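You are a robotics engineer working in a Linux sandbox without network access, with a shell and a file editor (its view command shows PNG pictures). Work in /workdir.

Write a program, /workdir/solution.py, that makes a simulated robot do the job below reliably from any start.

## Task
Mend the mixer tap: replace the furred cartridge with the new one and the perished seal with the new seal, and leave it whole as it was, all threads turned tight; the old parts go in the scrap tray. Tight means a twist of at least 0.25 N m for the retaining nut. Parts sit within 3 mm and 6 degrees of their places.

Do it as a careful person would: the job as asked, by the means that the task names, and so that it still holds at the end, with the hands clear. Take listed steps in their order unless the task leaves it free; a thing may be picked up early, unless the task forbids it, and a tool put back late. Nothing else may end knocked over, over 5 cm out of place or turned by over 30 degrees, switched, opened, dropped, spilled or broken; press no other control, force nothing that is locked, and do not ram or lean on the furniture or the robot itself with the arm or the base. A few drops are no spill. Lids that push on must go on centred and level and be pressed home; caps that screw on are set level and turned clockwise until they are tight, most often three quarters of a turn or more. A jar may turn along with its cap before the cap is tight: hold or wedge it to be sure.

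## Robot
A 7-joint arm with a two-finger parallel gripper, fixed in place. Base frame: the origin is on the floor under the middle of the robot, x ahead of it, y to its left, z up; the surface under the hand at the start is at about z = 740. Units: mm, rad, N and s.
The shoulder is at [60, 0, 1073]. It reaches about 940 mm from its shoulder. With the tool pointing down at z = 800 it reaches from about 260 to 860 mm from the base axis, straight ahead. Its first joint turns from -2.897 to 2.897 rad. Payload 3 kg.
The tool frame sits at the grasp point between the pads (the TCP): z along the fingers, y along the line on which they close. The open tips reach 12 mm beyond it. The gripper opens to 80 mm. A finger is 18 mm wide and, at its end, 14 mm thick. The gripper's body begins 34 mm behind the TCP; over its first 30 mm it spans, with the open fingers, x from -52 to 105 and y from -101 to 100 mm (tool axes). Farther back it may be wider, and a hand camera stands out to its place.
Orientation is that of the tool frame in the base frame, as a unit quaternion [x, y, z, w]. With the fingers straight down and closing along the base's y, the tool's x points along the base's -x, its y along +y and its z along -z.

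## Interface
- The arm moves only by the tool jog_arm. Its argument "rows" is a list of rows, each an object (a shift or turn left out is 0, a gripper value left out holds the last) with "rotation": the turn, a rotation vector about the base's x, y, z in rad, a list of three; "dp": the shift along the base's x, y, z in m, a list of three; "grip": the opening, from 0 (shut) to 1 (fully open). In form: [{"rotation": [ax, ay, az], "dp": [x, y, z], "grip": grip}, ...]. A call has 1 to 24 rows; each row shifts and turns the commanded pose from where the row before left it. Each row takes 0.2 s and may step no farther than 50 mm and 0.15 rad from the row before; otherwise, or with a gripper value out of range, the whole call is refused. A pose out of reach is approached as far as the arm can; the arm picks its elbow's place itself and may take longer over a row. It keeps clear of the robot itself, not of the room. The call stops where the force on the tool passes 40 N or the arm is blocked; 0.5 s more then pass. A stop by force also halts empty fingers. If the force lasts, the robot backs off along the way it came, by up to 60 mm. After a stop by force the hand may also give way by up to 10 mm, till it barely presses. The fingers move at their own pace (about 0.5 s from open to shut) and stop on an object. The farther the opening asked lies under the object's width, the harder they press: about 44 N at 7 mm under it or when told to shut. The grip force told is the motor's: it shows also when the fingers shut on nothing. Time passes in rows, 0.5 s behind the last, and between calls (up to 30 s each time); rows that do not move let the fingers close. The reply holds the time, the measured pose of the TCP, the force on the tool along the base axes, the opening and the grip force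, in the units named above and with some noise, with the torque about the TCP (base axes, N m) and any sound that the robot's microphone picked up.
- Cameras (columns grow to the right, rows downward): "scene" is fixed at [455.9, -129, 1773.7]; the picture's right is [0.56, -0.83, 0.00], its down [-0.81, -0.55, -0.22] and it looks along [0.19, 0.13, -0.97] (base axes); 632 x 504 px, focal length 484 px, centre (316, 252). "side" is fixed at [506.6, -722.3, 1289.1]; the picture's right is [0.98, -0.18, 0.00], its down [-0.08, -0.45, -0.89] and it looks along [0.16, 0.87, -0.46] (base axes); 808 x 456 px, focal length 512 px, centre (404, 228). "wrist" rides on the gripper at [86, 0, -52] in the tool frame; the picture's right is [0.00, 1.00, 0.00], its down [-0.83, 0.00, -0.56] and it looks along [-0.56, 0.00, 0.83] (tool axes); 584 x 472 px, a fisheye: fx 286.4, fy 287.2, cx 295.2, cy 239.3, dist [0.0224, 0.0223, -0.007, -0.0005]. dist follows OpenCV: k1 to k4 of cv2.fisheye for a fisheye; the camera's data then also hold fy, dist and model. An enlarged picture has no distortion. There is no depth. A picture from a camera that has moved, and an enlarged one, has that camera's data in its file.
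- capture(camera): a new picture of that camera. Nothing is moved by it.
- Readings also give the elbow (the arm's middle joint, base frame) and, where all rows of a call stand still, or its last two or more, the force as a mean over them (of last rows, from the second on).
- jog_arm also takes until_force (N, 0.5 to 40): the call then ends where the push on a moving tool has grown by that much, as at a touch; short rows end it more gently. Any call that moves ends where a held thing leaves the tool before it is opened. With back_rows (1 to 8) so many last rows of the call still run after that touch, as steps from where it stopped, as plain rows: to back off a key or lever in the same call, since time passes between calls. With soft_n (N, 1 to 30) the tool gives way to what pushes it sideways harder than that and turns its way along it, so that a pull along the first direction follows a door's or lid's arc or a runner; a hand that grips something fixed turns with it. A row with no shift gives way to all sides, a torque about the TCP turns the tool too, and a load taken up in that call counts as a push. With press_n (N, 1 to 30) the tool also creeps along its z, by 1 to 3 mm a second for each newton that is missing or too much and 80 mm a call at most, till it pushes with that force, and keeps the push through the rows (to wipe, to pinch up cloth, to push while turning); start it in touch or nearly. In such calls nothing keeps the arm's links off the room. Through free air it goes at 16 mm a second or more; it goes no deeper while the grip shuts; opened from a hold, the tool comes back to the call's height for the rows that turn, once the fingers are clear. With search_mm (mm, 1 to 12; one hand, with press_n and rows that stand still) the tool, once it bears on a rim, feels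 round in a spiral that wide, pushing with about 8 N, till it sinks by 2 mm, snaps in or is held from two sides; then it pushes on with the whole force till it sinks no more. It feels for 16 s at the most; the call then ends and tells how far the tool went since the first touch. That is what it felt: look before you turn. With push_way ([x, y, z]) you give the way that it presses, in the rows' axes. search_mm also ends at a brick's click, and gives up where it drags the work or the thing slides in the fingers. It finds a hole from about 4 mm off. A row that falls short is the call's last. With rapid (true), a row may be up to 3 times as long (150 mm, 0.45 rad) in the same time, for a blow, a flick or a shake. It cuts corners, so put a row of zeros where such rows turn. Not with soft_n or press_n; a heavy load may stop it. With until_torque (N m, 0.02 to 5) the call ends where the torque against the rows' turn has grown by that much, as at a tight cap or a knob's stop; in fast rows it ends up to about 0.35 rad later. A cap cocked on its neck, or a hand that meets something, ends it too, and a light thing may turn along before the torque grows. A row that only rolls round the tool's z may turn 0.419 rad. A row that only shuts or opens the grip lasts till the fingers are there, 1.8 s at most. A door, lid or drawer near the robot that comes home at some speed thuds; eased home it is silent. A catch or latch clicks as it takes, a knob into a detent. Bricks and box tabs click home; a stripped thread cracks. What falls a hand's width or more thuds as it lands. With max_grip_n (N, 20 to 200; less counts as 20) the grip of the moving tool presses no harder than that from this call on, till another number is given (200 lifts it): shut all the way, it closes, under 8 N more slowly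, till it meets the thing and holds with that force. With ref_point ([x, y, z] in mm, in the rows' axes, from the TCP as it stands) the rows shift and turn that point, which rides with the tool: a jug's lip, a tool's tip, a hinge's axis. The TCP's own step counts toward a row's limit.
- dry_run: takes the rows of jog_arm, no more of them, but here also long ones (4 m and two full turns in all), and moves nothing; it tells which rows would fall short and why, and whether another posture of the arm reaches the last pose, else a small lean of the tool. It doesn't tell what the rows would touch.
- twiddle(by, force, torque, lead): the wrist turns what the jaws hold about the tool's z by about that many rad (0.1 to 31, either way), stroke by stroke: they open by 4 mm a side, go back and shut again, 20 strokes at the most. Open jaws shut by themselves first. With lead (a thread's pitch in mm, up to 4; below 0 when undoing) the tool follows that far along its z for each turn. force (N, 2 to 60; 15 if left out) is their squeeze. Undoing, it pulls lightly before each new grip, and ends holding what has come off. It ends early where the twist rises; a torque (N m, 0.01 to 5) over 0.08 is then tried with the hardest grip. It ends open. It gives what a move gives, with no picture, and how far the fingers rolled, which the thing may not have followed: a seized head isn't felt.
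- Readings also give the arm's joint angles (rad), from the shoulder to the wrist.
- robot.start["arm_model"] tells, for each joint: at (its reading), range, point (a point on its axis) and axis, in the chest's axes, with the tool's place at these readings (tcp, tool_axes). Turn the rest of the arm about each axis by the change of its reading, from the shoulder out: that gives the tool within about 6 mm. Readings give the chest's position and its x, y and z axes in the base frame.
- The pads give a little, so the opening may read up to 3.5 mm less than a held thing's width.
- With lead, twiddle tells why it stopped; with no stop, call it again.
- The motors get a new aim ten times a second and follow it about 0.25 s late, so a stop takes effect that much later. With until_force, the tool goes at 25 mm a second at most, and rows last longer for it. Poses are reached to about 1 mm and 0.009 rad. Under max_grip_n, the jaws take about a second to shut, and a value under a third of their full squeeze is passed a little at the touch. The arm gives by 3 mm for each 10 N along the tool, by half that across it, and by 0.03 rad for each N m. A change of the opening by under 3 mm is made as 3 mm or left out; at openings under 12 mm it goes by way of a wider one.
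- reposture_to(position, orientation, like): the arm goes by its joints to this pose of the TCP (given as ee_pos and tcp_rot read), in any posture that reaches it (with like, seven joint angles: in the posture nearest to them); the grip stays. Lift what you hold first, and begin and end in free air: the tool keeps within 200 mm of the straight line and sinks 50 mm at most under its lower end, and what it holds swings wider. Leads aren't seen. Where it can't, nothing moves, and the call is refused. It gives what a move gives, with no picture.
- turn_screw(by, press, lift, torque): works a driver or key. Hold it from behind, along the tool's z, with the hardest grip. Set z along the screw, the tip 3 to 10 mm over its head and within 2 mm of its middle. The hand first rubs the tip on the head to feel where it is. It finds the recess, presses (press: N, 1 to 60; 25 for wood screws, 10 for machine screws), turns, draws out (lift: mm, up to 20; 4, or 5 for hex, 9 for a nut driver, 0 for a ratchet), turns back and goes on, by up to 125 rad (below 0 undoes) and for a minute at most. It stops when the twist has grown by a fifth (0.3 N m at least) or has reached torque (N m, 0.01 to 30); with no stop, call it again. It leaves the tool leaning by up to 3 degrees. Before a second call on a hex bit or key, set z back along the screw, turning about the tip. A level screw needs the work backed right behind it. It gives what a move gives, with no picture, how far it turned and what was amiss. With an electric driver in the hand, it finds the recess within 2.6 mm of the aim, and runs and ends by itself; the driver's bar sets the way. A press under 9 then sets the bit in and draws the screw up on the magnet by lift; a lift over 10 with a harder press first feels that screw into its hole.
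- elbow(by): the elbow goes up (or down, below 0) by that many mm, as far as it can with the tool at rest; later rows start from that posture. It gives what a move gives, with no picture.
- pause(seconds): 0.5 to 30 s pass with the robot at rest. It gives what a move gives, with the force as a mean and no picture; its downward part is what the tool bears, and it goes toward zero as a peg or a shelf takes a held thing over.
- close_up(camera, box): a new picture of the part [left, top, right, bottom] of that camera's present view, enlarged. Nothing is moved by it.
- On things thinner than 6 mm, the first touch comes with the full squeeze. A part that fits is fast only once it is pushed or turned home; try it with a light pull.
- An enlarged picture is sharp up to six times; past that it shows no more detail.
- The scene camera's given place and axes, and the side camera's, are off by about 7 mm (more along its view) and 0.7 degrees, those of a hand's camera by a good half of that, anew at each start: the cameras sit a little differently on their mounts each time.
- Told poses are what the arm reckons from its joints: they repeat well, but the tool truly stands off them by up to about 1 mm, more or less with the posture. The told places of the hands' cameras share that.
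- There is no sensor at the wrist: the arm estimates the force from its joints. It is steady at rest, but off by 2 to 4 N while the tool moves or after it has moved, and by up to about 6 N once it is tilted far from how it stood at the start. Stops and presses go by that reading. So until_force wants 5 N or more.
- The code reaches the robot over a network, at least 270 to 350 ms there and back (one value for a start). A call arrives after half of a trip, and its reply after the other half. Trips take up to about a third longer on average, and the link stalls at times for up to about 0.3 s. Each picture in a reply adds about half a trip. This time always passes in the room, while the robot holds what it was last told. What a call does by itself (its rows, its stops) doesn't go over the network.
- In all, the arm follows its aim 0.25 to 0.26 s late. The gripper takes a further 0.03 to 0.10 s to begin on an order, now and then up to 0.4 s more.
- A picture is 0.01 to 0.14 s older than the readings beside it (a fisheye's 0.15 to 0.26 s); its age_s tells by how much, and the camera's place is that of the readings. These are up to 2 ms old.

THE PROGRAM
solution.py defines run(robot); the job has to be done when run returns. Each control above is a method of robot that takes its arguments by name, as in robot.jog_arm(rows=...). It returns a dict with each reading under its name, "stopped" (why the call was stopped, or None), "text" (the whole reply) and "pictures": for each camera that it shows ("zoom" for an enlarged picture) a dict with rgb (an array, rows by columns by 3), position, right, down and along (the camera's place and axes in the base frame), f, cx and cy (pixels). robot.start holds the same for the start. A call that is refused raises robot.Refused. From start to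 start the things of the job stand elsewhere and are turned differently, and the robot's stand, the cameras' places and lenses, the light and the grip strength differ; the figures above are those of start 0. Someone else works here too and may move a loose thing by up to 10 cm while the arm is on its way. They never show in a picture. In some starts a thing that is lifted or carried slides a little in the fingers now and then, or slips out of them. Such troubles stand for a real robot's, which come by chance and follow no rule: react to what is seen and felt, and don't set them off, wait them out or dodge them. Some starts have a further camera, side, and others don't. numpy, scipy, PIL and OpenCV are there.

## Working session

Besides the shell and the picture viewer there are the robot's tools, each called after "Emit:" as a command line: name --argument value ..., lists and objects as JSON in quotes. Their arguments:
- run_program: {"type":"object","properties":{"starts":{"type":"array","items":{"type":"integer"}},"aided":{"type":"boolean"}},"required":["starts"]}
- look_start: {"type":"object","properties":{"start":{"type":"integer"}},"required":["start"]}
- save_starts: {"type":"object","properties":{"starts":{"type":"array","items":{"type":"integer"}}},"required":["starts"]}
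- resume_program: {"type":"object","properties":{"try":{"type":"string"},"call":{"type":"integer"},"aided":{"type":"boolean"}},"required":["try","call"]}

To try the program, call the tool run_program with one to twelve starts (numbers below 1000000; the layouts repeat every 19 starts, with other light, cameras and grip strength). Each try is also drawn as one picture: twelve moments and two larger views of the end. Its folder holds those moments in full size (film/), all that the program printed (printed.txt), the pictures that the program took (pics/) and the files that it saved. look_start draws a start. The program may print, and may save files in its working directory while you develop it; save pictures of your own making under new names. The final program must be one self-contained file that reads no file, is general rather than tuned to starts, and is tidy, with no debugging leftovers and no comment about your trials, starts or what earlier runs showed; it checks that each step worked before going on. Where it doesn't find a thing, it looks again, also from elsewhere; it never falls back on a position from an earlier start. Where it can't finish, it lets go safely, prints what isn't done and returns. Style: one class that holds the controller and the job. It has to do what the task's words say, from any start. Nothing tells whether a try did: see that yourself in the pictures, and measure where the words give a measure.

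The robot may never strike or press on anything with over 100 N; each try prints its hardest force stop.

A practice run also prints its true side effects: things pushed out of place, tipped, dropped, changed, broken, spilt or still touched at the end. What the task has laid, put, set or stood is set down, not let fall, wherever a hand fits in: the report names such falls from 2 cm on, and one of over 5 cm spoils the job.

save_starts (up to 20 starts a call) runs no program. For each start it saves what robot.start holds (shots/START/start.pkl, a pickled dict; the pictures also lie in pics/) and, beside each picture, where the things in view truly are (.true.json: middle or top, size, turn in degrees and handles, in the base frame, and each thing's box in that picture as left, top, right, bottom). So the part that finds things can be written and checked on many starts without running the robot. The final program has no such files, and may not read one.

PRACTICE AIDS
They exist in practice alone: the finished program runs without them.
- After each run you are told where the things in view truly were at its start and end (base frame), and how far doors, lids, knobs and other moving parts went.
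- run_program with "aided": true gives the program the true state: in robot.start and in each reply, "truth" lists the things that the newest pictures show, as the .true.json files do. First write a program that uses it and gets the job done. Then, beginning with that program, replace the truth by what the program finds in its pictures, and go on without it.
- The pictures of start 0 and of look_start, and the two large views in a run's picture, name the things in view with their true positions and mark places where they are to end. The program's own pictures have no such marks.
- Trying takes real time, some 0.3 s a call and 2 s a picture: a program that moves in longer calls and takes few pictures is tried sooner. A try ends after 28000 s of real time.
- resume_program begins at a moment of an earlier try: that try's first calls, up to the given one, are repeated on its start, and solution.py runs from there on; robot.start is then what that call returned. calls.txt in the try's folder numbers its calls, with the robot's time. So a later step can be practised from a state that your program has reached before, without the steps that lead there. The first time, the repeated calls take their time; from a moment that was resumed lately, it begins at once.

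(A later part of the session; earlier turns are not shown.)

Emit:
run_program --starts '[1,2,3,5,10,14]' --aided true

```text
start 1: the program crashed; ended at 255 s after 114 calls; force stops 0; side effects: none; picture: runs/015_start1/film.png
truly, at the start (base frame, mm): new cartridge middle [627.0, -241.0, 776.0], turned -157.0 degrees; new seal middle [597.0, -152.0, 765.0], turned -127.0 degrees; trim dome middle [688.0, 40.0, 873.0], turned -90.0 degrees; mixer handle middle [659.0, 40.0, 902.0], turned -90.0 degrees; scrap top [699.0, 355.0, 744.0], turned -68.0 degrees; spares block middle [613.0, -129.0, 753.0], turned -127.0 degrees
truly, at the end (base frame, mm): new cartridge middle [585.0, -38.0, 753.0], turned -147.0 degrees; new seal middle [596.0, -152.0, 765.0], turned -127.0 degrees; retaining nut middle [478.0, -70.0, 750.0], turned 90.0 degrees; trim dome middle [478.0, 40.0, 755.0], turned -90.0 degrees; mixer handle middle [451.0, 171.0, 747.0], turned -90.0 degrees; furred cartridge middle [686.0, 384.0, 780.0], turned -68.0 degrees; perished seal middle [704.0, 343.0, 746.0], turned -68.0 degrees; scrap top [698.0, 359.0, 744.0], turned -68.0 degrees; spares block middle [613.0, -129.0, 753.0], turned -127.0 degrees; tap leaflet middle [909.0, 22.0, 873.0], turned -79.0 degrees; scrap tray middle [698.0, 359.0, 754.0], turned -68.0 degrees
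4.999999999999998), np.float64(-1.1102230246251565e-15), 0)
jog_arm t 234.6 [687.4, 384.2, 949.1] [22.0, 0.1, -0.0] j7 0.234 F [0.4, -0.1, 0.6] T [-0.15, 0.03, 0.06] w 35.8 ff 0.2
jog_arm t 238.6 [627.9, -241.5, 949.6] [-0.0, -0.2, -0.1] j7 -0.438 F [0.5, 1.2, 1.9] T [-0.11, -0.03, 0.1] w 35.8 ff 0.0
jog_arm t 239.8 [627.6, -241.4, 875.3] [-0.0, -0.2, -0.2] j7 -0.45 F [-0.4, 0.2, 2.3] T [-0.09, -0.11, -0.1] w 35.8 ff 0.1
jog_arm t 241.4 [628.5, -241.1, 819.6] [-0.0, -0.2, -0.2] j7 -0.459 F [0.9, -1.3, 0.9] T [0.05, 0.09, 0.05] w 35.8 ff 0.1
jog_arm t 243.4 [628.4, -241.1, 789.5] [-0.0, -0.2, -0.2] j7 -0.464 F [0.8, 1.4, 1.8] T [-0.24, 0.02, 0.17] w 35.8 ff 0.0
jog_arm t 245.0 [628.4, -241.0, 789.5] [-0.0, -0.2, -0.2] j7 -0.464 F [0.8, 1.4, 1.7] T [-0.24, 0.02, 0.17] w 15.6 ff 38.1 mean force: [0.84, 1.39, 1.68]
jog_arm t 247.3 [627.7, -241.2, 929.4] [-0.0, -0.1, -0.2] j7 -0.438 F [0.7, -0.5, 0.0] T [0.01, -0.04, 0.08] w 15.6 ff 37.8
jog_arm t 249.3 [670.6, -44.7, 930.0] [-0.0, -0.2, -0.2] j7 -0.077 F [1.0, -0.3, 0.7] T [-0.07, -0.01, -0.07] w 0.0 ff 29.4 heard: thud stopped in row 6: the held thing left the tool; the commanded pose is 
SLIP new cartridge [670.6 -44.7 930. ]
pause t 252.1 [670.6, -44.9, 930.0] [-0.0, -0.2, -0.2] j7 -0.077 F [1.0, -0.2, 0.8] T [-0.07, -0.01, -0.08] w 0.0 ff 29.0 mean force: [1.0, -0.22, 0.79]
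jog_arm t 253.9 [670.6, -44.9, 930.0] [-0.0, -0.2, -0.2] j7 -0.077 F [1.1, -0.3, 0.8] T [-0.08, 0.01, -0.08] w 70.1 ff 0.0 mean force: [1.03, -0.24, 0.77]
LANDED {'name': 'new cartridge', 'centre': [585.0, -38.0, 753.0], 'size': [25.0, 25.0, 72.0], 'yaw': -147.0, 'tilt': 90, 'foot_top_z': [736.0, 769.0]}
Traceback (most recent call last):
  File "solution.py", line 76, in run
    try: job(robot,log)
         ~~~^^^^^^^^^^^
  File "solution.py", line 168, in job
    carry('new cartridge',14,36,930,A,down(Y,best[2]),yaw=best[1],lean=best[2]); fit('new cartridge',884,36)
    ~~~~~^^^^^^^^^^^^^^^^^^^^^^^^^^^^^^^^^^^^^^^^^^^^^^^^^^^^^^^^^^^^^^^^^^^^^^
  File "solution.py", line 139, in carry
    pick(n,dz,w,top,**k)
    ~~~~^^^^^^^^^^^^^^^^
  File "solution.py", line 119, in pick
    P,R=G()
        ~^^
  File "solution.py", line 117, in G
    else: assert t['tilt']<8,'tipped'
                 ^^^^^^^^^^^
AssertionError: tipped

start 2: the program crashed; ended at 229 s after 98 calls; force stops 0; side effects: none; picture: runs/015_start2/film.png
truly, at the start (base frame, mm): new cartridge middle [772.0, -61.0, 776.0], turned 175.0 degrees; new seal middle [669.0, -153.0, 765.0], turned -82.0 degrees; trim dome middle [788.0, 90.0, 873.0], turned -90.0 degrees; mixer handle middle [759.0, 90.0, 902.0], turned -90.0 degrees; scrap top [778.0, 352.0, 744.0], turned -85.0 degrees; spares block middle [665.0, -125.0, 753.0], turned -82.0 degrees
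truly, at the end (base frame, mm): new cartridge middle [772.0, -61.0, 776.0], turned 175.0 degrees; new seal middle [669.0, -153.0, 765.0], turned -82.0 degrees; retaining nut middle [578.0, -19.0, 750.0], turned 74.0 degrees; trim dome middle [579.0, 91.0, 755.0], turned -97.0 degrees; mixer handle middle [551.0, 222.0, 747.0], turned -90.0 degrees; furred cartridge middle [763.0, 384.0, 756.0], turned 47.0 degrees; perished seal middle [789.0, 342.0, 746.0], turned -103.0 degrees; scrap top [777.0, 352.0, 744.0], turned -85.0 degrees; scrap tray middle [777.0, 352.0, 754.0], turned -85.0 degrees; tap leaflet middle [1022.0, 77.0, 873.0], turned -90.0 degrees; spares block middle [665.0, -125.0, 753.0], turned -82.0 degrees
7, 0.05, 0.4]
jog_arm t 208.8 [780.2, 335.7, 825.3] [4.7, -0.1, 0.5] j7 0.367 F [0.3, 0.2, 0.4] T [0.04, 0.14, -0.22] w 34.4 ff 0.0
jog_arm t 210.9 [779.4, 336.0, 948.3] [4.7, 0.1, 0.3] j7 0.365 F [0.5, -0.6, -2.7] T [0.11, 0.18, -0.02] w 34.4 ff 0.1
jog_arm t 213.1 [788.6, 91.5, 949.7] [0.3, -0.1, -0.1] j7 0.12 F [-0.5, 0.3, -0.8] T [-0.07, -0.04, -0.01] w 40.4 ff 0.0
jog_arm t 214.8 [787.8, 90.9, 913.9] [0.2, -0.0, -0.3] j7 0.122 F [0.3, 1.1, 0.0] T [-0.09, -0.04, -0.21] w 40.4 ff 0.0
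jog_arm t 216.8 [788.3, 91.0, 883.9] [0.2, -0.0, -0.3] j7 0.122 F [-0.1, 0.5, 0.2] T [-0.18, -0.1, -0.12] w 40.4 ff 0.0
jog_arm t 218.4 [788.1, 89.9, 884.2] [0.3, -0.0, -0.3] j7 0.122 F [0.5, -2.3, 0.3] T [-0.04, 0.11, -0.09] w 15.6 ff 35.8 mean force: [0.4, -1.58, 0.31]
jog_arm t 220.1 [788.2, 90.1, 895.8] [0.3, -0.1, -0.5] j7 0.124 F [0.6, -2.6, -2.3] T [-0.02, -0.1, 0.02] w 15.6 ff 36.6
jog_arm t 221.3 [787.8, 91.2, 928.9] [0.3, -0.0, -0.3] j7 0.122 F [0.0, 0.3, -1.1] T [-0.05, 0.03, -0.01] w 15.6 ff 36.1
jog_arm t 223.2 [780.9, 264.3, 929.4] [2.9, 0.2, -0.2] j7 0.316 F [0.3, -0.5, 0.6] T [0.2, 0.06, -0.06] w 0.0 ff 25.4 heard: thud stopped in row 5: the held thing left the tool; the commanded pose is 
SLIP furred cartridge [780.9 264.3 929.4]
pause t 226.0 [780.8, 264.6, 929.4] [3.0, 0.2, -0.2] j7 0.314 F [-0.4, -0.2, 0.1] T [0.04, -0.12, -0.07] w 0.0 ff 25.5 mean force: [-0.36, -0.26, 0.05]
jog_arm t 227.8 [780.8, 264.6, 929.4] [3.0, 0.2, -0.2] j7 0.314 F [-0.3, -0.3, 0.1] T [0.04, -0.12, -0.08] w 69.6 ff 0.0 mean force: [-0.36, -0.27, 0.09]
LANDED {'name': 'furred cartridge', 'centre': [763.0, 384.0, 756.0], 'size': [25.0, 25.0, 72.0], 'yaw': 47.0, 'tilt': 90, 'foot_top_z': [739.0, 774.0]}
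Traceback (most recent call last):
  File "solution.py", line 76, in run
    try: job(robot,log)
         ~~~^^^^^^^^^^^
  File "solution.py", line 151, in job
    carry('furred cartridge',14,40,930,*tray(-28)); put('furred cartridge',794,36)
    ~~~~~^^^^^^^^^^^^^^^^^^^^^^^^^^^^^^^^^^^^^^^^^
  File "solution.py", line 139, in carry
    pick(n,dz,w,top,**k)
    ~~~~^^^^^^^^^^^^^^^^
  File "solution.py", line 119, in pick
    P,R=G()
        ~^^
  File "solution.py", line 117, in G
    else: assert t['tilt']<8,'tipped'
                 ^^^^^^^^^^^
AssertionError: tipped

start 3: the program crashed; ended at 274 s after 130 calls; force stops 0; side effects: none; picture: runs/015_start3/film.png
truly, at the start (base frame, mm): new cartridge middle [742.0, -118.0, 776.0], turned -127.0 degrees; new seal middle [617.0, -127.0, 765.0], turned -58.0 degrees; trim dome middle [738.0, 40.0, 873.0], turned -90.0 degrees; mixer handle middle [709.0, 40.0, 902.0], turned -90.0 degrees; scrap top [630.0, 220.0, 744.0], turned -94.0 degrees; scrap tray middle [630.0, 220.0, 754.0], turned -94.0 degrees
truly, at the end (base frame, mm): new cartridge middle [737.0, 40.0, 870.0], turned -127.0 degrees; new seal middle [697.0, -118.0, 743.0], turned 4.0 degrees; retaining nut middle [448.0, -20.0, 750.0], turned 89.0 degrees; trim dome middle [448.0, 100.0, 755.0], turned -90.0 degrees; mixer handle middle [503.0, 39.0, 747.0], turned -84.0 degrees; furred cartridge middle [631.0, 250.0, 780.0], turned -85.0 degrees; perished seal middle [629.0, 206.0, 746.0], turned -94.0 degrees; scrap top [630.0, 222.0, 744.0], turned -94.0 degrees; tap leaflet middle [928.0, -29.0, 873.0], turned -92.0 degrees; spares block middle [602.0, -101.0, 753.0], turned -57.0 degrees; scrap tray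 middle [630.0, 222.0, 754.0], turned -94.0 degrees
738.0, 40.7, 935.1] [-0.1, -0.0, 0.1] j7 0.047 F [-1.0, 0.1, 0.9] T [-0.04, -0.01, 0.08] w 35.8 ff 0.1
    new cartridge [737.0, 40.0, 870.0] [25.0, 25.0, 72.0] -127.0 0 [834.0, 906.0]
jog_arm t 255.0 [737.6, 40.9, 949.3] [-0.1, 0.1, 0.1] j7 0.049 F [-0.7, -0.8, 0.6] T [0.15, -0.01, 0.07] w 35.8 ff 0.0
jog_arm t 257.0 [615.8, -125.5, 949.9] [-0.1, -0.1, 0.2] j7 -0.251 F [-1.5, -0.1, 1.3] T [0.03, -0.29, 0.06] w 41.9 ff 0.0
jog_arm t 258.4 [616.4, -125.5, 830.3] [-0.1, 0.1, 0.1] j7 -0.279 F [-1.2, -0.5, 1.0] T [0.08, -0.07, 0.25] w 41.9 ff 0.0
jog_arm t 259.8 [616.4, -125.7, 805.0] [-0.1, -0.0, 0.1] j7 -0.286 F [-1.0, -0.6, 3.3] T [0.05, -0.11, 0.1] w 41.9 ff 0.3
jog_arm t 261.8 [615.9, -125.4, 774.2] [-0.1, 0.1, 0.1] j7 -0.291 F [-1.2, 0.9, 2.0] T [0.05, -0.26, 0.14] w 41.9 ff 0.1
jog_arm t 263.3 [615.9, -125.4, 774.2] [-0.1, 0.1, 0.1] j7 -0.291 F [-1.3, 0.6, 2.1] T [0.04, -0.25, 0.15] w 26.4 ff 37.1 mean force: [-1.25, 0.68, 2.0]
jog_arm t 265.7 [615.7, -125.7, 925.4] [-0.1, 0.1, 0.1] j7 -0.253 F [0.2, -1.0, 1.6] T [0.13, 0.13, 0.05] w 26.4 ff 36.7
jog_arm t 267.7 [736.5, 40.0, 924.8] [-0.1, 0.2, 0.0] j7 0.049 F [-1.5, -0.8, 2.9] T [-0.14, -0.22, 0.18] w 0.0 ff 25.7 heard: thud stopped in row 6: the held thing left the tool; the commanded pose is 
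SLIP new seal [736.5  40.  924.8]
pause t 270.5 [736.2, 39.9, 924.8] [-0.1, 0.1, 0.1] j7 0.047 F [-1.6, -0.4, 3.2] T [-0.16, -0.19, 0.17] w 0.0 ff 25.6 mean force: [-1.64, -0.33, 3.19]
jog_arm t 272.7 [736.2, 39.9, 924.8] [-0.1, 0.1, 0.1] j7 0.047 F [-1.6, -0.4, 3.2] T [-0.16, -0.17, 0.17] w 69.9 ff 0.1 mean force: [-1.66, -0.34, 3.21]
LANDED {'name': 'new seal', 'centre': [697.0, -118.0, 743.0], 'size': [28.0, 28.0, 5.0], 'yaw': 4.0, 'tilt': 180, 'foot_top_z': [740.0, 745.0]}
Traceback (most recent call last):
  File "solution.py", line 76, in run
    try: job(robot,log)
         ~~~^^^^^^^^^^^
  File "solution.py", line 169, in job
    carry('new seal',9,42,925,A); fit('new seal',881,40)
    ~~~~~^^^^^^^^^^^^^^^^^^^^^^^
  File "solution.py", line 139, in carry
    pick(n,dz,w,top,**k)
    ~~~~^^^^^^^^^^^^^^^^
  File "solution.py", line 119, in pick
    P,R=G()
        ~^^
  File "solution.py", line 117, in G
    else: assert t['tilt']<8,'tipped'
                 ^^^^^^^^^^^
AssertionError: tipped

start 5: the program crashed; ended at 243 s after 106 calls; force stops 1, the hardest at 40 N; side effects: none; picture: runs/015_start5/film.png
truly, at the start (base frame, mm): new cartridge middle [672.0, 29.0, 776.0], turned 79.0 degrees; new seal middle [636.0, -274.0, 765.0], turned -103.0 degrees; trim dome middle [788.0, -10.0, 873.0], turned -90.0 degrees; mixer handle middle [759.0, -10.0, 902.0], turned -90.0 degrees; scrap top [736.0, 213.0, 744.0], turned -53.0 degrees
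truly, at the end (base frame, mm): new cartridge middle [672.0, 29.0, 776.0], turned 79.0 degrees; new seal middle [636.0, -274.0, 765.0], turned -103.0 degrees; retaining nut middle [498.0, 49.0, 750.0], turned 89.0 degrees; trim dome middle [578.0, -120.0, 755.0], turned -90.0 degrees; mixer handle middle [551.0, 119.0, 747.0], turned -90.0 degrees; furred cartridge middle [717.0, 237.0, 780.0], turned -52.0 degrees; perished seal middle [745.0, 201.0, 746.0], turned -52.0 degrees; scrap top [735.0, 215.0, 744.0], turned -52.0 degrees; scrap tray middle [735.0, 215.0, 754.0], turned -52.0 degrees; spares block middle [643.0, -246.0, 753.0], turned -103.0 degrees; tap leaflet middle [1013.0, -28.0, 873.0], turned -84.0 degrees
28.3 [717.4, 236.7, 930.4] [37.6, -0.1, 0.0] j7 -0.239 F [-2.0, 1.1, 0.4] T [-0.11, -0.2, -0.16] w 15.6 ff 37.1
HELD furred cartridge [-0.6 -0.1 14.4] 1
jog_arm t 230.6 [717.2, 236.7, 807.0] [37.6, 0.1, 0.2] j7 -0.223 F [-0.4, 0.3, -0.6] T [-0.07, -0.14, -0.07] w 15.6 ff 37.4
jog_arm t 232.5 [717.5, 237.5, 794.2] [37.6, 0.1, 0.2] j7 -0.222 F [-1.4, 1.1, 1.8] T [-0.2, -0.2, -0.02] w 15.6 ff 36.8 stopped in row 5: the force on the tool changed by as much as was aske
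jog_arm t 234.1 [716.9, 236.9, 794.2] [37.6, 0.2, 0.3] j7 -0.222 F [-1.2, 2.8, 1.9] T [-0.32, -0.14, -0.06] w 35.6 ff 0.1 mean force: [-1.22, 2.23, 1.57]
jog_arm t 235.3 [716.6, 235.9, 864.3] [37.6, 0.2, 0.3] j7 -0.232 F [-1.0, -0.9, -1.5] T [0.07, 0.01, -0.07] w 35.6 ff 0.1
PLAN (np.float64(-11.500000000000002), np.float64(-1.1102230246251565e-15), 0)
jog_arm t 238.2 [717.4, 236.5, 949.7] [37.6, 0.1, 0.3] j7 -0.246 F [-1.6, 0.6, -0.1] T [-0.08, 0.0, 0.02] w 35.6 ff 0.0
jog_arm t 240.2 [671.8, 27.3, 950.2] [0.3, 0.1, 0.2] j7 0.042 F [-0.7, -1.0, 0.0] T [0.01, -0.05, -0.03] w 35.6 ff 0.0
jog_arm t 241.4 [672.1, 28.1, 875.2] [0.5, 0.2, -0.0] j7 0.045 F [-2.0, 0.3, -0.9] T [-0.08, -0.16, -0.08] w 35.6 ff 0.0
jog_arm t 243.1 [672.2, 28.0, 864.6] [0.5, 0.2, -0.0] j7 0.047 F [-0.3, -0.6, 1.9] T [0.05, 0.07, 0.06] w 35.6 ff 0.1 stopped in row 2: the force on the tool passed its limit at 40 N (the 
Traceback (most recent call last):
  File "solution.py", line 76, in run
    try: job(robot,log)
         ~~~^^^^^^^^^^^
  File "solution.py", line 168, in job
    carry('new cartridge',14,36,930,A,down(Y,best[2]),yaw=best[1],lean=best[2]); fit('new cartridge',884,36)
    ~~~~~^^^^^^^^^^^^^^^^^^^^^^^^^^^^^^^^^^^^^^^^^^^^^^^^^^^^^^^^^^^^^^^^^^^^^^
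  File "solution.py", line 139, in carry
    pick(n,dz,w,top,**k)
    ~~~~^^^^^^^^^^^^^^^^
  File "solution.py", line 126, in pick
    e.move(P-R.apply([0,0,30]),R); e.move(P,step=10,until_force=10); e.grip(0)
    ~~~~~~^^^^^^^^^^^^^^^^^^^^^^^
  File "solution.py", line 36, in move
    assert 'as much as was asked' in r['stopped'], r['stopped']
           ^^^^^^^^^^^^^^^^^^^^^^^^^^^^^^^^^^^^^^
AssertionError: stopped in row 2: the force on the tool passed its limit at 40 N (the readings are from after the stop); the commanded pose is now the measured one

start 10: the program ran to its end; ended at 494 s after 188 calls; force stops 0; side effects: none; picture: runs/015_start10/film.png
truly, at the start (base frame, mm): new cartridge middle [738.0, 31.0, 776.0], turned 130.0 degrees; new seal middle [711.0, -101.0, 765.0], turned -75.0 degrees; trim dome middle [738.0, 140.0, 873.0], turned -90.0 degrees; mixer handle middle [709.0, 140.0, 902.0], turned -90.0 degrees; scrap top [689.0, 365.0, 744.0], turned -74.0 degrees
truly, at the end (base frame, mm): new cartridge middle [738.0, 140.0, 870.0], turned 61.0 degrees; new seal middle [738.0, 140.0, 872.0], turned -75.0 degrees; trim dome middle [738.0, 140.0, 873.0], turned -90.0 degrees; mixer handle middle [709.0, 140.0, 902.0], turned -91.0 degrees; furred cartridge middle [682.0, 393.0, 780.0], turned -74.0 degrees; perished seal middle [694.0, 349.0, 746.0], turned -74.0 degrees; scrap top [690.0, 365.0, 744.0], turned -74.0 degrees; spares block middle [703.0, -73.0, 753.0], turned -75.0 degrees; scrap tray middle [690.0, 365.0, 754.0], turned -74.0 degrees; tap leaflet middle [960.0, 120.0, 873.0], turned -96.0 degrees
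ff 0.1
jog_arm t 462.9 [737.6, 139.7, 919.5] [0.3, 0.6, 0.1] j7 0.216 F [-0.6, -1.2, -1.9] T [0.07, -0.08, 0.01] w 69.5 ff 0.0
    trim dome [738.0, 140.0, 873.0] [47.0, 47.0, 29.0] -90.0 0 [858.0, 887.0]
jog_arm t 464.4 [737.0, 140.0, 934.1] [0.3, 0.6, 0.1] j7 0.216 F [-0.1, -0.5, -2.0] T [0.0, -0.17, -0.21] w 69.5 ff 0.0
jog_arm t 466.8 [526.8, 271.1, 934.9] [0.3, -12.6, -0.2] j7 0.756 F [0.8, -1.0, -0.6] T [-0.05, 0.11, -0.16] w 59.6 ff 0.0
jog_arm t 468.2 [527.2, 270.7, 814.6] [0.3, -12.5, -0.2] j7 0.941 F [1.0, -1.3, -0.7] T [0.11, -0.02, -0.09] w 59.6 ff 0.0
jog_arm t 470.0 [520.6, 270.9, 772.1] [0.2, -12.5, -0.1] j7 1.012 F [0.0, -0.8, -0.4] T [0.13, 0.04, 0.05] w 59.6 ff 0.1
jog_arm t 471.9 [524.7, 270.7, 754.0] [0.3, -12.5, -0.1] j7 1.018 F [0.0, -1.6, -0.4] T [-0.01, -0.15, -0.06] w 59.6 ff 0.1 stopped in row 4: the force on the tool changed by as much as was aske
jog_arm t 473.5 [524.5, 270.9, 754.0] [0.3, -12.4, -0.1] j7 1.018 F [-0.4, -1.4, -0.8] T [0.03, -0.1, 0.01] w 38.4 ff 35.0 mean force: [-0.26, -1.43, -0.74]
jog_arm t 476.4 [524.3, 270.3, 935.1] [0.2, -12.4, -0.1] j7 0.754 F [-0.3, 0.0, -2.0] T [-0.22, -0.07, -0.32] w 38.4 ff 35.1
jog_arm t 478.6 [738.5, 139.5, 935.7] [-0.3, -0.2, -0.0] j7 0.227 F [-1.2, -0.2, -0.5] T [-0.05, -0.16, -0.26] w 38.4 ff 35.1
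HELD mixer handle [24.5  0.4  2.6] 0
jog_arm t 480.1 [733.1, 139.8, 934.8] [-0.3, -0.3, -0.0] j7 0.229 F [0.0, -0.3, -0.8] T [0.17, -0.16, -0.27] w 38.4 ff 34.9
jog_arm t 482.9 [733.0, 140.0, 905.9] [-0.3, -0.2, -0.0] j7 0.23 F [-0.4, -0.3, -1.1] T [-0.01, 0.01, 0.08] w 38.4 ff 34.9 stopped in row 9: the force on the tool changed by as much as was aske
FIT mixer handle -1.1000000000000227
jog_arm t 485.7 [733.5, 140.0, 904.1] [-0.3, -0.6, 0.1] j7 0.232 F [-13.9, -2.7, 25.7] T [-0.01, -0.27, -0.14] w 38.4 ff 35.4 mean force: [-11.27, -2.3, 21.89] heard: snap
PRESS mixer handle -2.8999999999999773 True
jog_arm t 488.6 [733.5, 139.9, 904.1] [-0.5, -0.6, 0.1] j7 0.232 F [-0.6, 0.2, -2.0] T [-0.1, -0.23, -0.1] w 69.5 ff 0.0 mean force: [-0.64, 0.22, -1.98]
jog_arm t 489.8 [733.1, 139.7, 933.2] [0.0, 0.0, -0.2] j7 0.225 F [0.5, -0.2, -1.2] T [-0.11, 0.01, -0.2] w 69.5 ff 0.1
jog_arm t 490.8 [737.2, 139.8, 933.5] [0.0, 0.5, -0.1] j7 0.22 F [-0.3, 0.0, -1.6] T [-0.14, -0.14, -0.1] w 69.5 ff 0.1
    mixer handle [709.0, 140.0, 902.0] [39.0, 98.0, 22.0] -91.0 0 [891.0, 913.0]
jog_arm t 492.9 [637.1, 139.7, 1033.1] [0.0, 0.2, -0.0] j7 0.246 F [0.4, -0.9, -2.1] T [0.06, -0.11, -0.12] w 69.5 ff 0.1

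start 14: the program crashed; ended at 278 s after 136 calls; force stops 1, the hardest at 40 N; side effects: none; picture: runs/015_start14/film.png
truly, at the start (base frame, mm): new cartridge middle [762.0, -455.0, 776.0], turned -84.0 degrees; new seal middle [436.0, -536.0, 765.0], turned -121.0 degrees; trim dome middle [656.0, -458.0, 873.0], turned -135.0 degrees; mixer handle middle [636.0, -438.0, 902.0], turned -135.0 degrees; scrap top [744.0, -324.0, 744.0], turned -121.0 degrees
truly, at the end (base frame, mm): new cartridge middle [762.0, -455.0, 776.0], turned -84.0 degrees; new seal middle [436.0, -536.0, 765.0], turned -121.0 degrees; retaining nut middle [430.0, -388.0, 750.0], turned 44.0 degrees; trim dome middle [508.0, -310.0, 755.0], turned -135.0 degrees; mixer handle middle [580.0, -198.0, 747.0], turned -135.0 degrees; furred cartridge middle [761.0, -298.0, 780.0], turned -121.0 degrees; perished seal middle [737.0, -337.0, 746.0], turned -121.0 degrees; scrap top [746.0, -322.0, 744.0], turned -121.0 degrees; scrap tray middle [746.0, -322.0, 754.0], turned -121.0 degrees; tap leaflet middle [881.0, -588.0, 873.0], turned -132.0 degrees; spares block middle [451.0, -512.0, 753.0], turned -121.0 degrees
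22.7] [-40.0, 0.0, -0.5] j7 0.178 F [1.1, -0.3, 3.5] T [-0.21, 0.56, -0.18] w 36.1 ff 0.1
jog_arm t 266.8 [758.1, -396.8, 821.7] [-40.2, 0.4, -1.0] j7 0.187 F [-0.4, 1.6, 2.5] T [-0.23, 0.15, -0.26] w 36.1 ff 0.0 stopped in row 2: the force on the tool changed by as much as was aske
jog_arm t 268.5 [758.1, -396.5, 822.9] [-39.8, -0.1, -0.4] j7 0.176 F [1.1, 1.3, 2.6] T [-0.29, 0.42, -0.1] w 0.0 ff 23.6 mean force: [0.75, 1.44, 2.61]
MISSED new cartridge
jog_arm t 270.6 [757.7, -396.3, 822.4] [-39.9, 0.2, -0.6] j7 0.178 F [1.0, 0.2, -1.2] T [-0.07, -0.01, -0.09] w 36.1 ff 0.1 mean force: [0.84, 0.16, -0.79]
jog_arm t 271.9 [758.1, -397.1, 901.2] [-39.8, -0.3, -0.1] j7 0.171 F [1.0, 0.2, -1.0] T [0.0, 0.0, -0.11] w 36.1 ff 0.0
jog_arm t 273.9 [758.2, -396.8, 950.0] [-39.9, -0.3, -0.1] j7 0.173 F [0.2, -0.2, -0.6] T [-0.09, -0.04, -0.03] w 36.1 ff 0.1
jog_arm t 274.9 [757.4, -399.1, 949.6] [-39.9, -0.2, -0.1] j7 0.173 F [0.3, -0.7, -0.2] T [0.09, 0.02, -0.03] w 36.1 ff 0.1 out of reach, approached as far as the arm can: row 1 (row 1: the arm 
jog_arm t 276.3 [756.4, -398.4, 874.1] [-39.9, -0.3, -0.1] j7 0.169 F [0.4, 0.0, -1.1] T [-0.04, 0.08, -0.09] w 36.1 ff 0.0
jog_arm t 278.3 [757.3, -397.8, 822.7] [-39.9, 0.1, -0.6] j7 0.176 F [1.2, 0.6, -0.2] T [-0.07, 0.18, -0.1] w 36.1 ff 0.0 stopped in row 2: the force on the tool passed its limit at 40 N (the 
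Traceback (most recent call last):
  File "solution.py", line 76, in run
    try: job(robot,log)
         ~~~^^^^^^^^^^^
  File "solution.py", line 168, in job
    carry('new cartridge',14,36,930,A,down(Y,best[2]),yaw=best[1],lean=best[2]); fit('new cartridge',884,36)
    ~~~~~^^^^^^^^^^^^^^^^^^^^^^^^^^^^^^^^^^^^^^^^^^^^^^^^^^^^^^^^^^^^^^^^^^^^^^
  File "solution.py", line 139, in carry
    pick(n,dz,w,top,**k)
    ~~~~^^^^^^^^^^^^^^^^
  File "solution.py", line 126, in pick
    e.move(P-R.apply([0,0,30]),R); e.move(P,step=10,until_force=10); e.grip(0)
    ~~~~~~^^^^^^^^^^^^^^^^^^^^^^^
  File "solution.py", line 36, in move
    assert 'as much as was asked' in r['stopped'], r['stopped']
           ^^^^^^^^^^^^^^^^^^^^^^^^^^^^^^^^^^^^^^
AssertionError: stopped in row 2: the force on the tool passed its limit at 40 N (the readings are from after the stop); the commanded pose is now the measured one
```

```bash
cd /workdir; for d in $(ls -d runs/* | tail -6); do echo == $d; grep -E "^(SLIP|LANDED|MOVED|MISSED|HELD|PLAN|FIT|SEARCH|PRESS|Assert)" $d/printed.txt | cut -c1-200 | tr '\n' ';' | sed 's/mixer //g;s/retaining //g;s/trim //g'; echo; done
```

```text
== runs/015_start1
HELD handle [29.7  0.7  4.1] 13;HELD dome [-1.2  0.4  3.8] 0;HELD nut [-0.6  0.2  5.4] 0;HELD perished seal [0.9 0.8 9.5] 0;HELD furred cartridge [ 0.7  0.5 13.6] 0;PLAN (np.float64(14.999999999999998), np.float64(-1.1102230246251565e-15), 0);SLIP new cartridge [670.6 -44.7 930. ];LANDED {'name': 'new cartridge', 'centre': [585.0, -38.0, 753.0], 'size': [25.0, 25.0, 72.0], 'yaw': -147.0, 'tilt': 90, 'foot_top_z': [736.0, 769.0]};AssertionError: tipped;
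== runs/015_start10
HELD handle [28.7  0.4  5.4] 13;HELD dome [-1.2 -0.2  3.6] 0;HELD nut [0.4 0.3 5.7] 0;HELD perished seal [-0.1 -0.   9.2] 0;HELD furred cartridge [-0.   1.4 15.2] 1;PLAN (np.float64(12.600000000000003), np.float64(1.1999999999999982), 0);HELD new cartridge [ 0.2  0.3 13.4] 1;FIT new cartridge -0.2999999999999545;HELD new seal [-0.7  0.2  7.9] 1;FIT new seal -0.10000000000002274;HELD nut [ 0.7 -0.6  6.5] 0;FIT nut 0.7999999999999545;HELD dome [0.9 0.6 4.2] 0;FIT dome 1.7000000000000455;PRESS dome -0.20000000000004547 True;HELD handle [24.5  0.4  2.6] 0;FIT handle -1.1000000000000227;PRESS handle -2.8999999999999773 True;
== runs/015_start14
HELD handle [29.  0.  3.] 13;HELD dome [-0.6  0.1  3.5] 0;HELD nut [ 0.  -0.1  6.6] 0;HELD perished seal [-1.2  0.3  9.6] 0;HELD furred cartridge [-0.9  0.7 15. ] 1;PLAN (np.float64(14.999999999999998), np.float64(-0.7853981633974494), 0);MISSED new cartridge;MISSED new cartridge;MISSED new cartridge;AssertionError: stopped in row 2: the force on the tool passed its limit at 40 N (the readings are from after the stop); the commanded pose is now the measured one;
== runs/015_start2
HELD handle [28.8  0.6  4.4] 13;HELD dome [0.  1.1 5.3] 0;HELD nut [-0.4  1.   5.2] 1;HELD perished seal [1.4 1.3 8.7] 4;SLIP furred cartridge [780.9 264.3 929.4];LANDED {'name': 'furred cartridge', 'centre': [763.0, 384.0, 756.0], 'size': [25.0, 25.0, 72.0], 'yaw': 47.0, 'tilt': 90, 'foot_top_z': [739.0, 774.0]};AssertionError: tipped;
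== runs/015_start3
HELD handle [30.1  0.3  4. ] 13;HELD dome [-0.9 -0.3  3.5] 0;HELD nut [-1.3  0.2  6.2] 1;HELD perished seal [0.1 1.3 9. ] 1;HELD furred cartridge [-0.1  0.5 14.2] 0;PLAN (np.float64(14.999999999999998), np.float64(-1.1102230246251565e-15), 0);HELD new cartridge [-0.6 -0.1 13.6] 0;FIT new cartridge -0.20000000000004547;SLIP new seal [736.5  40.  924.8];LANDED {'name': 'new seal', 'centre': [697.0, -118.0, 743.0], 'size': [28.0, 28.0, 5.0], 'yaw': 4.0, 'tilt': 180, 'foot_top_z': [740.0, 745.0]};AssertionError: tipped;
== runs/015_start5
HELD handle [28.7 -1.   5.1] 13;HELD dome [-0.4 -0.9  3.6] 0;HELD nut [-0.  -0.4  6.3] 0;HELD perished seal [ 0.2 -0.1  8. ] 1;HELD furred cartridge [-0.6 -0.1 14.4] 1;PLAN (np.float64(-11.500000000000002), np.float64(-1.1102230246251565e-15), 0);AssertionError: stopped in row 2: the force on the tool passed its limit at 40 N (the readings are from after the stop); the commanded pose is now the measured one;
```

```bash
cd /workdir && ls && ls runs | tail -20 && cat base.py && cat dev_util.py montage.py last.sh
```

```text
aided_step.py
base.py
dev_util.py
last.sh
montage.py
pics
runs
shots
solution.py
start0
step.py
tmp
002_start0
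003_start0
004_start0
005_start0
006_start0
007_start0
008_start0
009_start0
010_start0
011_start0
012_start0
013_start0
014_start0
015_start1
015_start10
015_start14
015_start2
015_start3
015_start5
import numpy as np, cv2, time
from scipy.spatial.transform import Rotation as Rot

def down(yaw, lean=0.0):
    return Rot.from_euler('z', yaw) * Rot.from_euler('y', -lean) * Rot.from_quat([0, 1, 0, 0])

class Ex:
    def __init__(s, robot):
        s.robot = robot; s.r = robot.start; s.truth = {}
        s.note(s.r, 'start'); s.sync()
    def sync(s): s.c = s.p; s.cR = s.R
    def note(s, r, what):
        if 'ee_pos' in r: s.r = r
        for t in r.get('truth') or []: s.truth[t['name']] = t
        if 'ee_pos' in r:
            e = (s.R * down(0).inv()).as_euler('zyx', degrees=True)
            extra = [l for l in r['text'].split('\n') if l.split(':')[0] not in ('clock','ee_pos','tcp_rot','contact_force','torque','gripper_width','finger_force','joint angles','elbow','chest position','chest axes') and not l.startswith(('joints allow','stops so far'))]
            print(what, 't', r['clock'], r['ee_pos'], np.round(e, 1).tolist(), 'j7', r['joint angles'][6], 'F', r['contact_force'], 'T', r['torque'], 'w', r['gripper_width'], 'ff', r['finger_force'], *[x[:70] for x in extra])
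        return r
    @property
    def p(s): return np.array(s.r['ee_pos'], float)
    @property
    def R(s): return Rot.from_quat(s.r['tcp_rot'])
    def call(s, name, **k):
        return s.note(getattr(s.robot, name)(**k), name)
    def move(s, p=None, R=None, grip=None, step=40, turn=0.14, still=0, **k):
        p = s.c if p is None else np.array(p, float); R = s.cR if R is None else R
        dp = p - s.c; rv = (R * s.cR.inv()).as_rotvec(); s.c = p; s.cR = R
        n = int(max(1, np.ceil(np.linalg.norm(dp) / step), np.ceil(np.linalg.norm(rv) / turn)))
        rows = [dict(dp=list(dp / n / 1000), rotation=list(rv / n)) for _ in range(n)] + [dict(dp=[0, 0, 0]) for _ in range(still)]
        if grip is not None: rows[0]['grip'] = grip / 80
        for i in range(0, len(rows), 24):
            r = s.call('jog_arm', rows=rows[i:i + 24], **k)
            if r['stopped']:
                s.sync()
                assert 'as much as was asked' in r['stopped'], r['stopped']
                break
        return r
    def grip(s, w, **k):
        return s.call('jog_arm', rows=[dict(grip=w / 80), dict(dp=[0,0,0]), dict(dp=[0,0,0])], **k)
    def cap(s, c):
        return s.call('capture', camera=c)['pictures'][c]
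    def zoom(s, c, P, half):
        if c == 'wrist':
            cam = dict(s.robot.start['pictures'].get('wrist', {})) if 0 else dict(f=286.4, fy=287.2, cx=295.2, cy=239.3, dist=[0.0224, 0.0223, -0.007, -0.0005], model='fisheye')
            M = s.R.as_matrix()
            cam.update(position=s.p + M @ [86, 0, -52], right=M @ [0, 1, 0], down=M @ [-.83, 0, -.56], along=M @ [-.56, 0, .83])
        else:
            if not hasattr(s, c): setattr(s, c, s.robot.start.get('pictures', {}).get(c) or s.cap(c))
            cam = getattr(s, c)
        u, v = project(cam, P)[0]
        h = half * cam['f'] / np.linalg.norm(np.array(P) - cam['position'])
        return s.call('close_up', camera=c, box=[int(u - h), int(v - h), int(u + h), int(v + h)])['pictures']['zoom']
    def show(s, *names):
        for k, t in s.truth.items():
            if not names or any(n in k for n in names): print('   ', *t.values())

def project(cam, P):
    d = np.atleast_2d(np.array(P, float)) - cam['position']
    x, y, z = d @ cam['right'], d @ cam['down'], d @ cam['along']
    if cam.get('model') == 'fisheye':
        r = np.hypot(x, y) + 1e-9; th = np.arctan2(r, z); k = cam['dist']
        g = th * (1 + k[0] * th**2 + k[1] * th**4 + k[2] * th**6 + k[3] * th**8) / r
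    else: g = 1 / z
    return np.c_[cam['cx'] + cam['f'] * x * g, cam['cy'] + cam.get('fy', cam['f']) * y * g]
import numpy as np, cv2, json, pickle, glob
from PIL import Image
from base import project, down
from montage import montage
def truth0(s):
    T={}
    for c in ('scene','wrist','side'):
        try:
            for o in json.load(open(f'shots/{s}/pics/000_{c}.true.json'))['things']: T[o['name']]=o
        except FileNotFoundError: pass
    return T
def start(s): return pickle.load(open(f'shots/{s}/start.pkl','rb'))
def load(f):
    c={k:(np.array(v,float) if isinstance(v,list) else v) for k,v in json.load(open(f.replace('.png','.json'))).items()}
    c['rgb']=np.array(Image.open(f).convert('RGB')); return c
def ortho(cam,x0,x1,y0,y1,z,res):
    X,Y=np.meshgrid(np.arange(x1,x0,-res),np.arange(y1,y0,-res),indexing='ij')
    uv=project(cam,np.c_[X.ravel(),Y.ravel(),np.full(X.size,z)]).reshape(*X.shape,2).astype(np.float32)
    return cv2.remap(cam['rgb'],uv,None,cv2.INTER_LINEAR)
import sys
from PIL import Image, ImageDraw
def montage(files,out,W=1500,h=330):
    ims=[]
    for f in files:
        i=Image.open(f).convert('RGB') if isinstance(f,str) else Image.fromarray(f)
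        i=i.resize((int(i.width*h/i.height),h),Image.LANCZOS)
        if isinstance(f,str): ImageDraw.Draw(i).text((3,3),f.replace('runs/','').replace('pics/','').replace('.png','')[-40:],fill=(255,255,0))
        ims.append(i)
    pos=[];x=y=0;mx=0
    for i in ims:
        if x+i.width>W and x>0: x=0;y+=h
        pos.append((x,y));x+=i.width;mx=max(mx,x)
    M=Image.new('RGB',(mx,y+h))
    for i,p in zip(ims,pos): M.paste(i,p)
    M.save(out)
if __name__=='__main__':
    montage(sys.argv[4:],sys.argv[1],int(sys.argv[2]),int(sys.argv[3]))
#!/bin/bash
# last.sh W h : print log + montage of last run
d=$(ls -d runs/* | tail -1)
cut -c1-${3:-260} $d/printed.txt
python3 montage.py tmp/m1.png ${1:-1500} ${2:-300} $(ls $d/pics/*.png | grep -v /000_)
```

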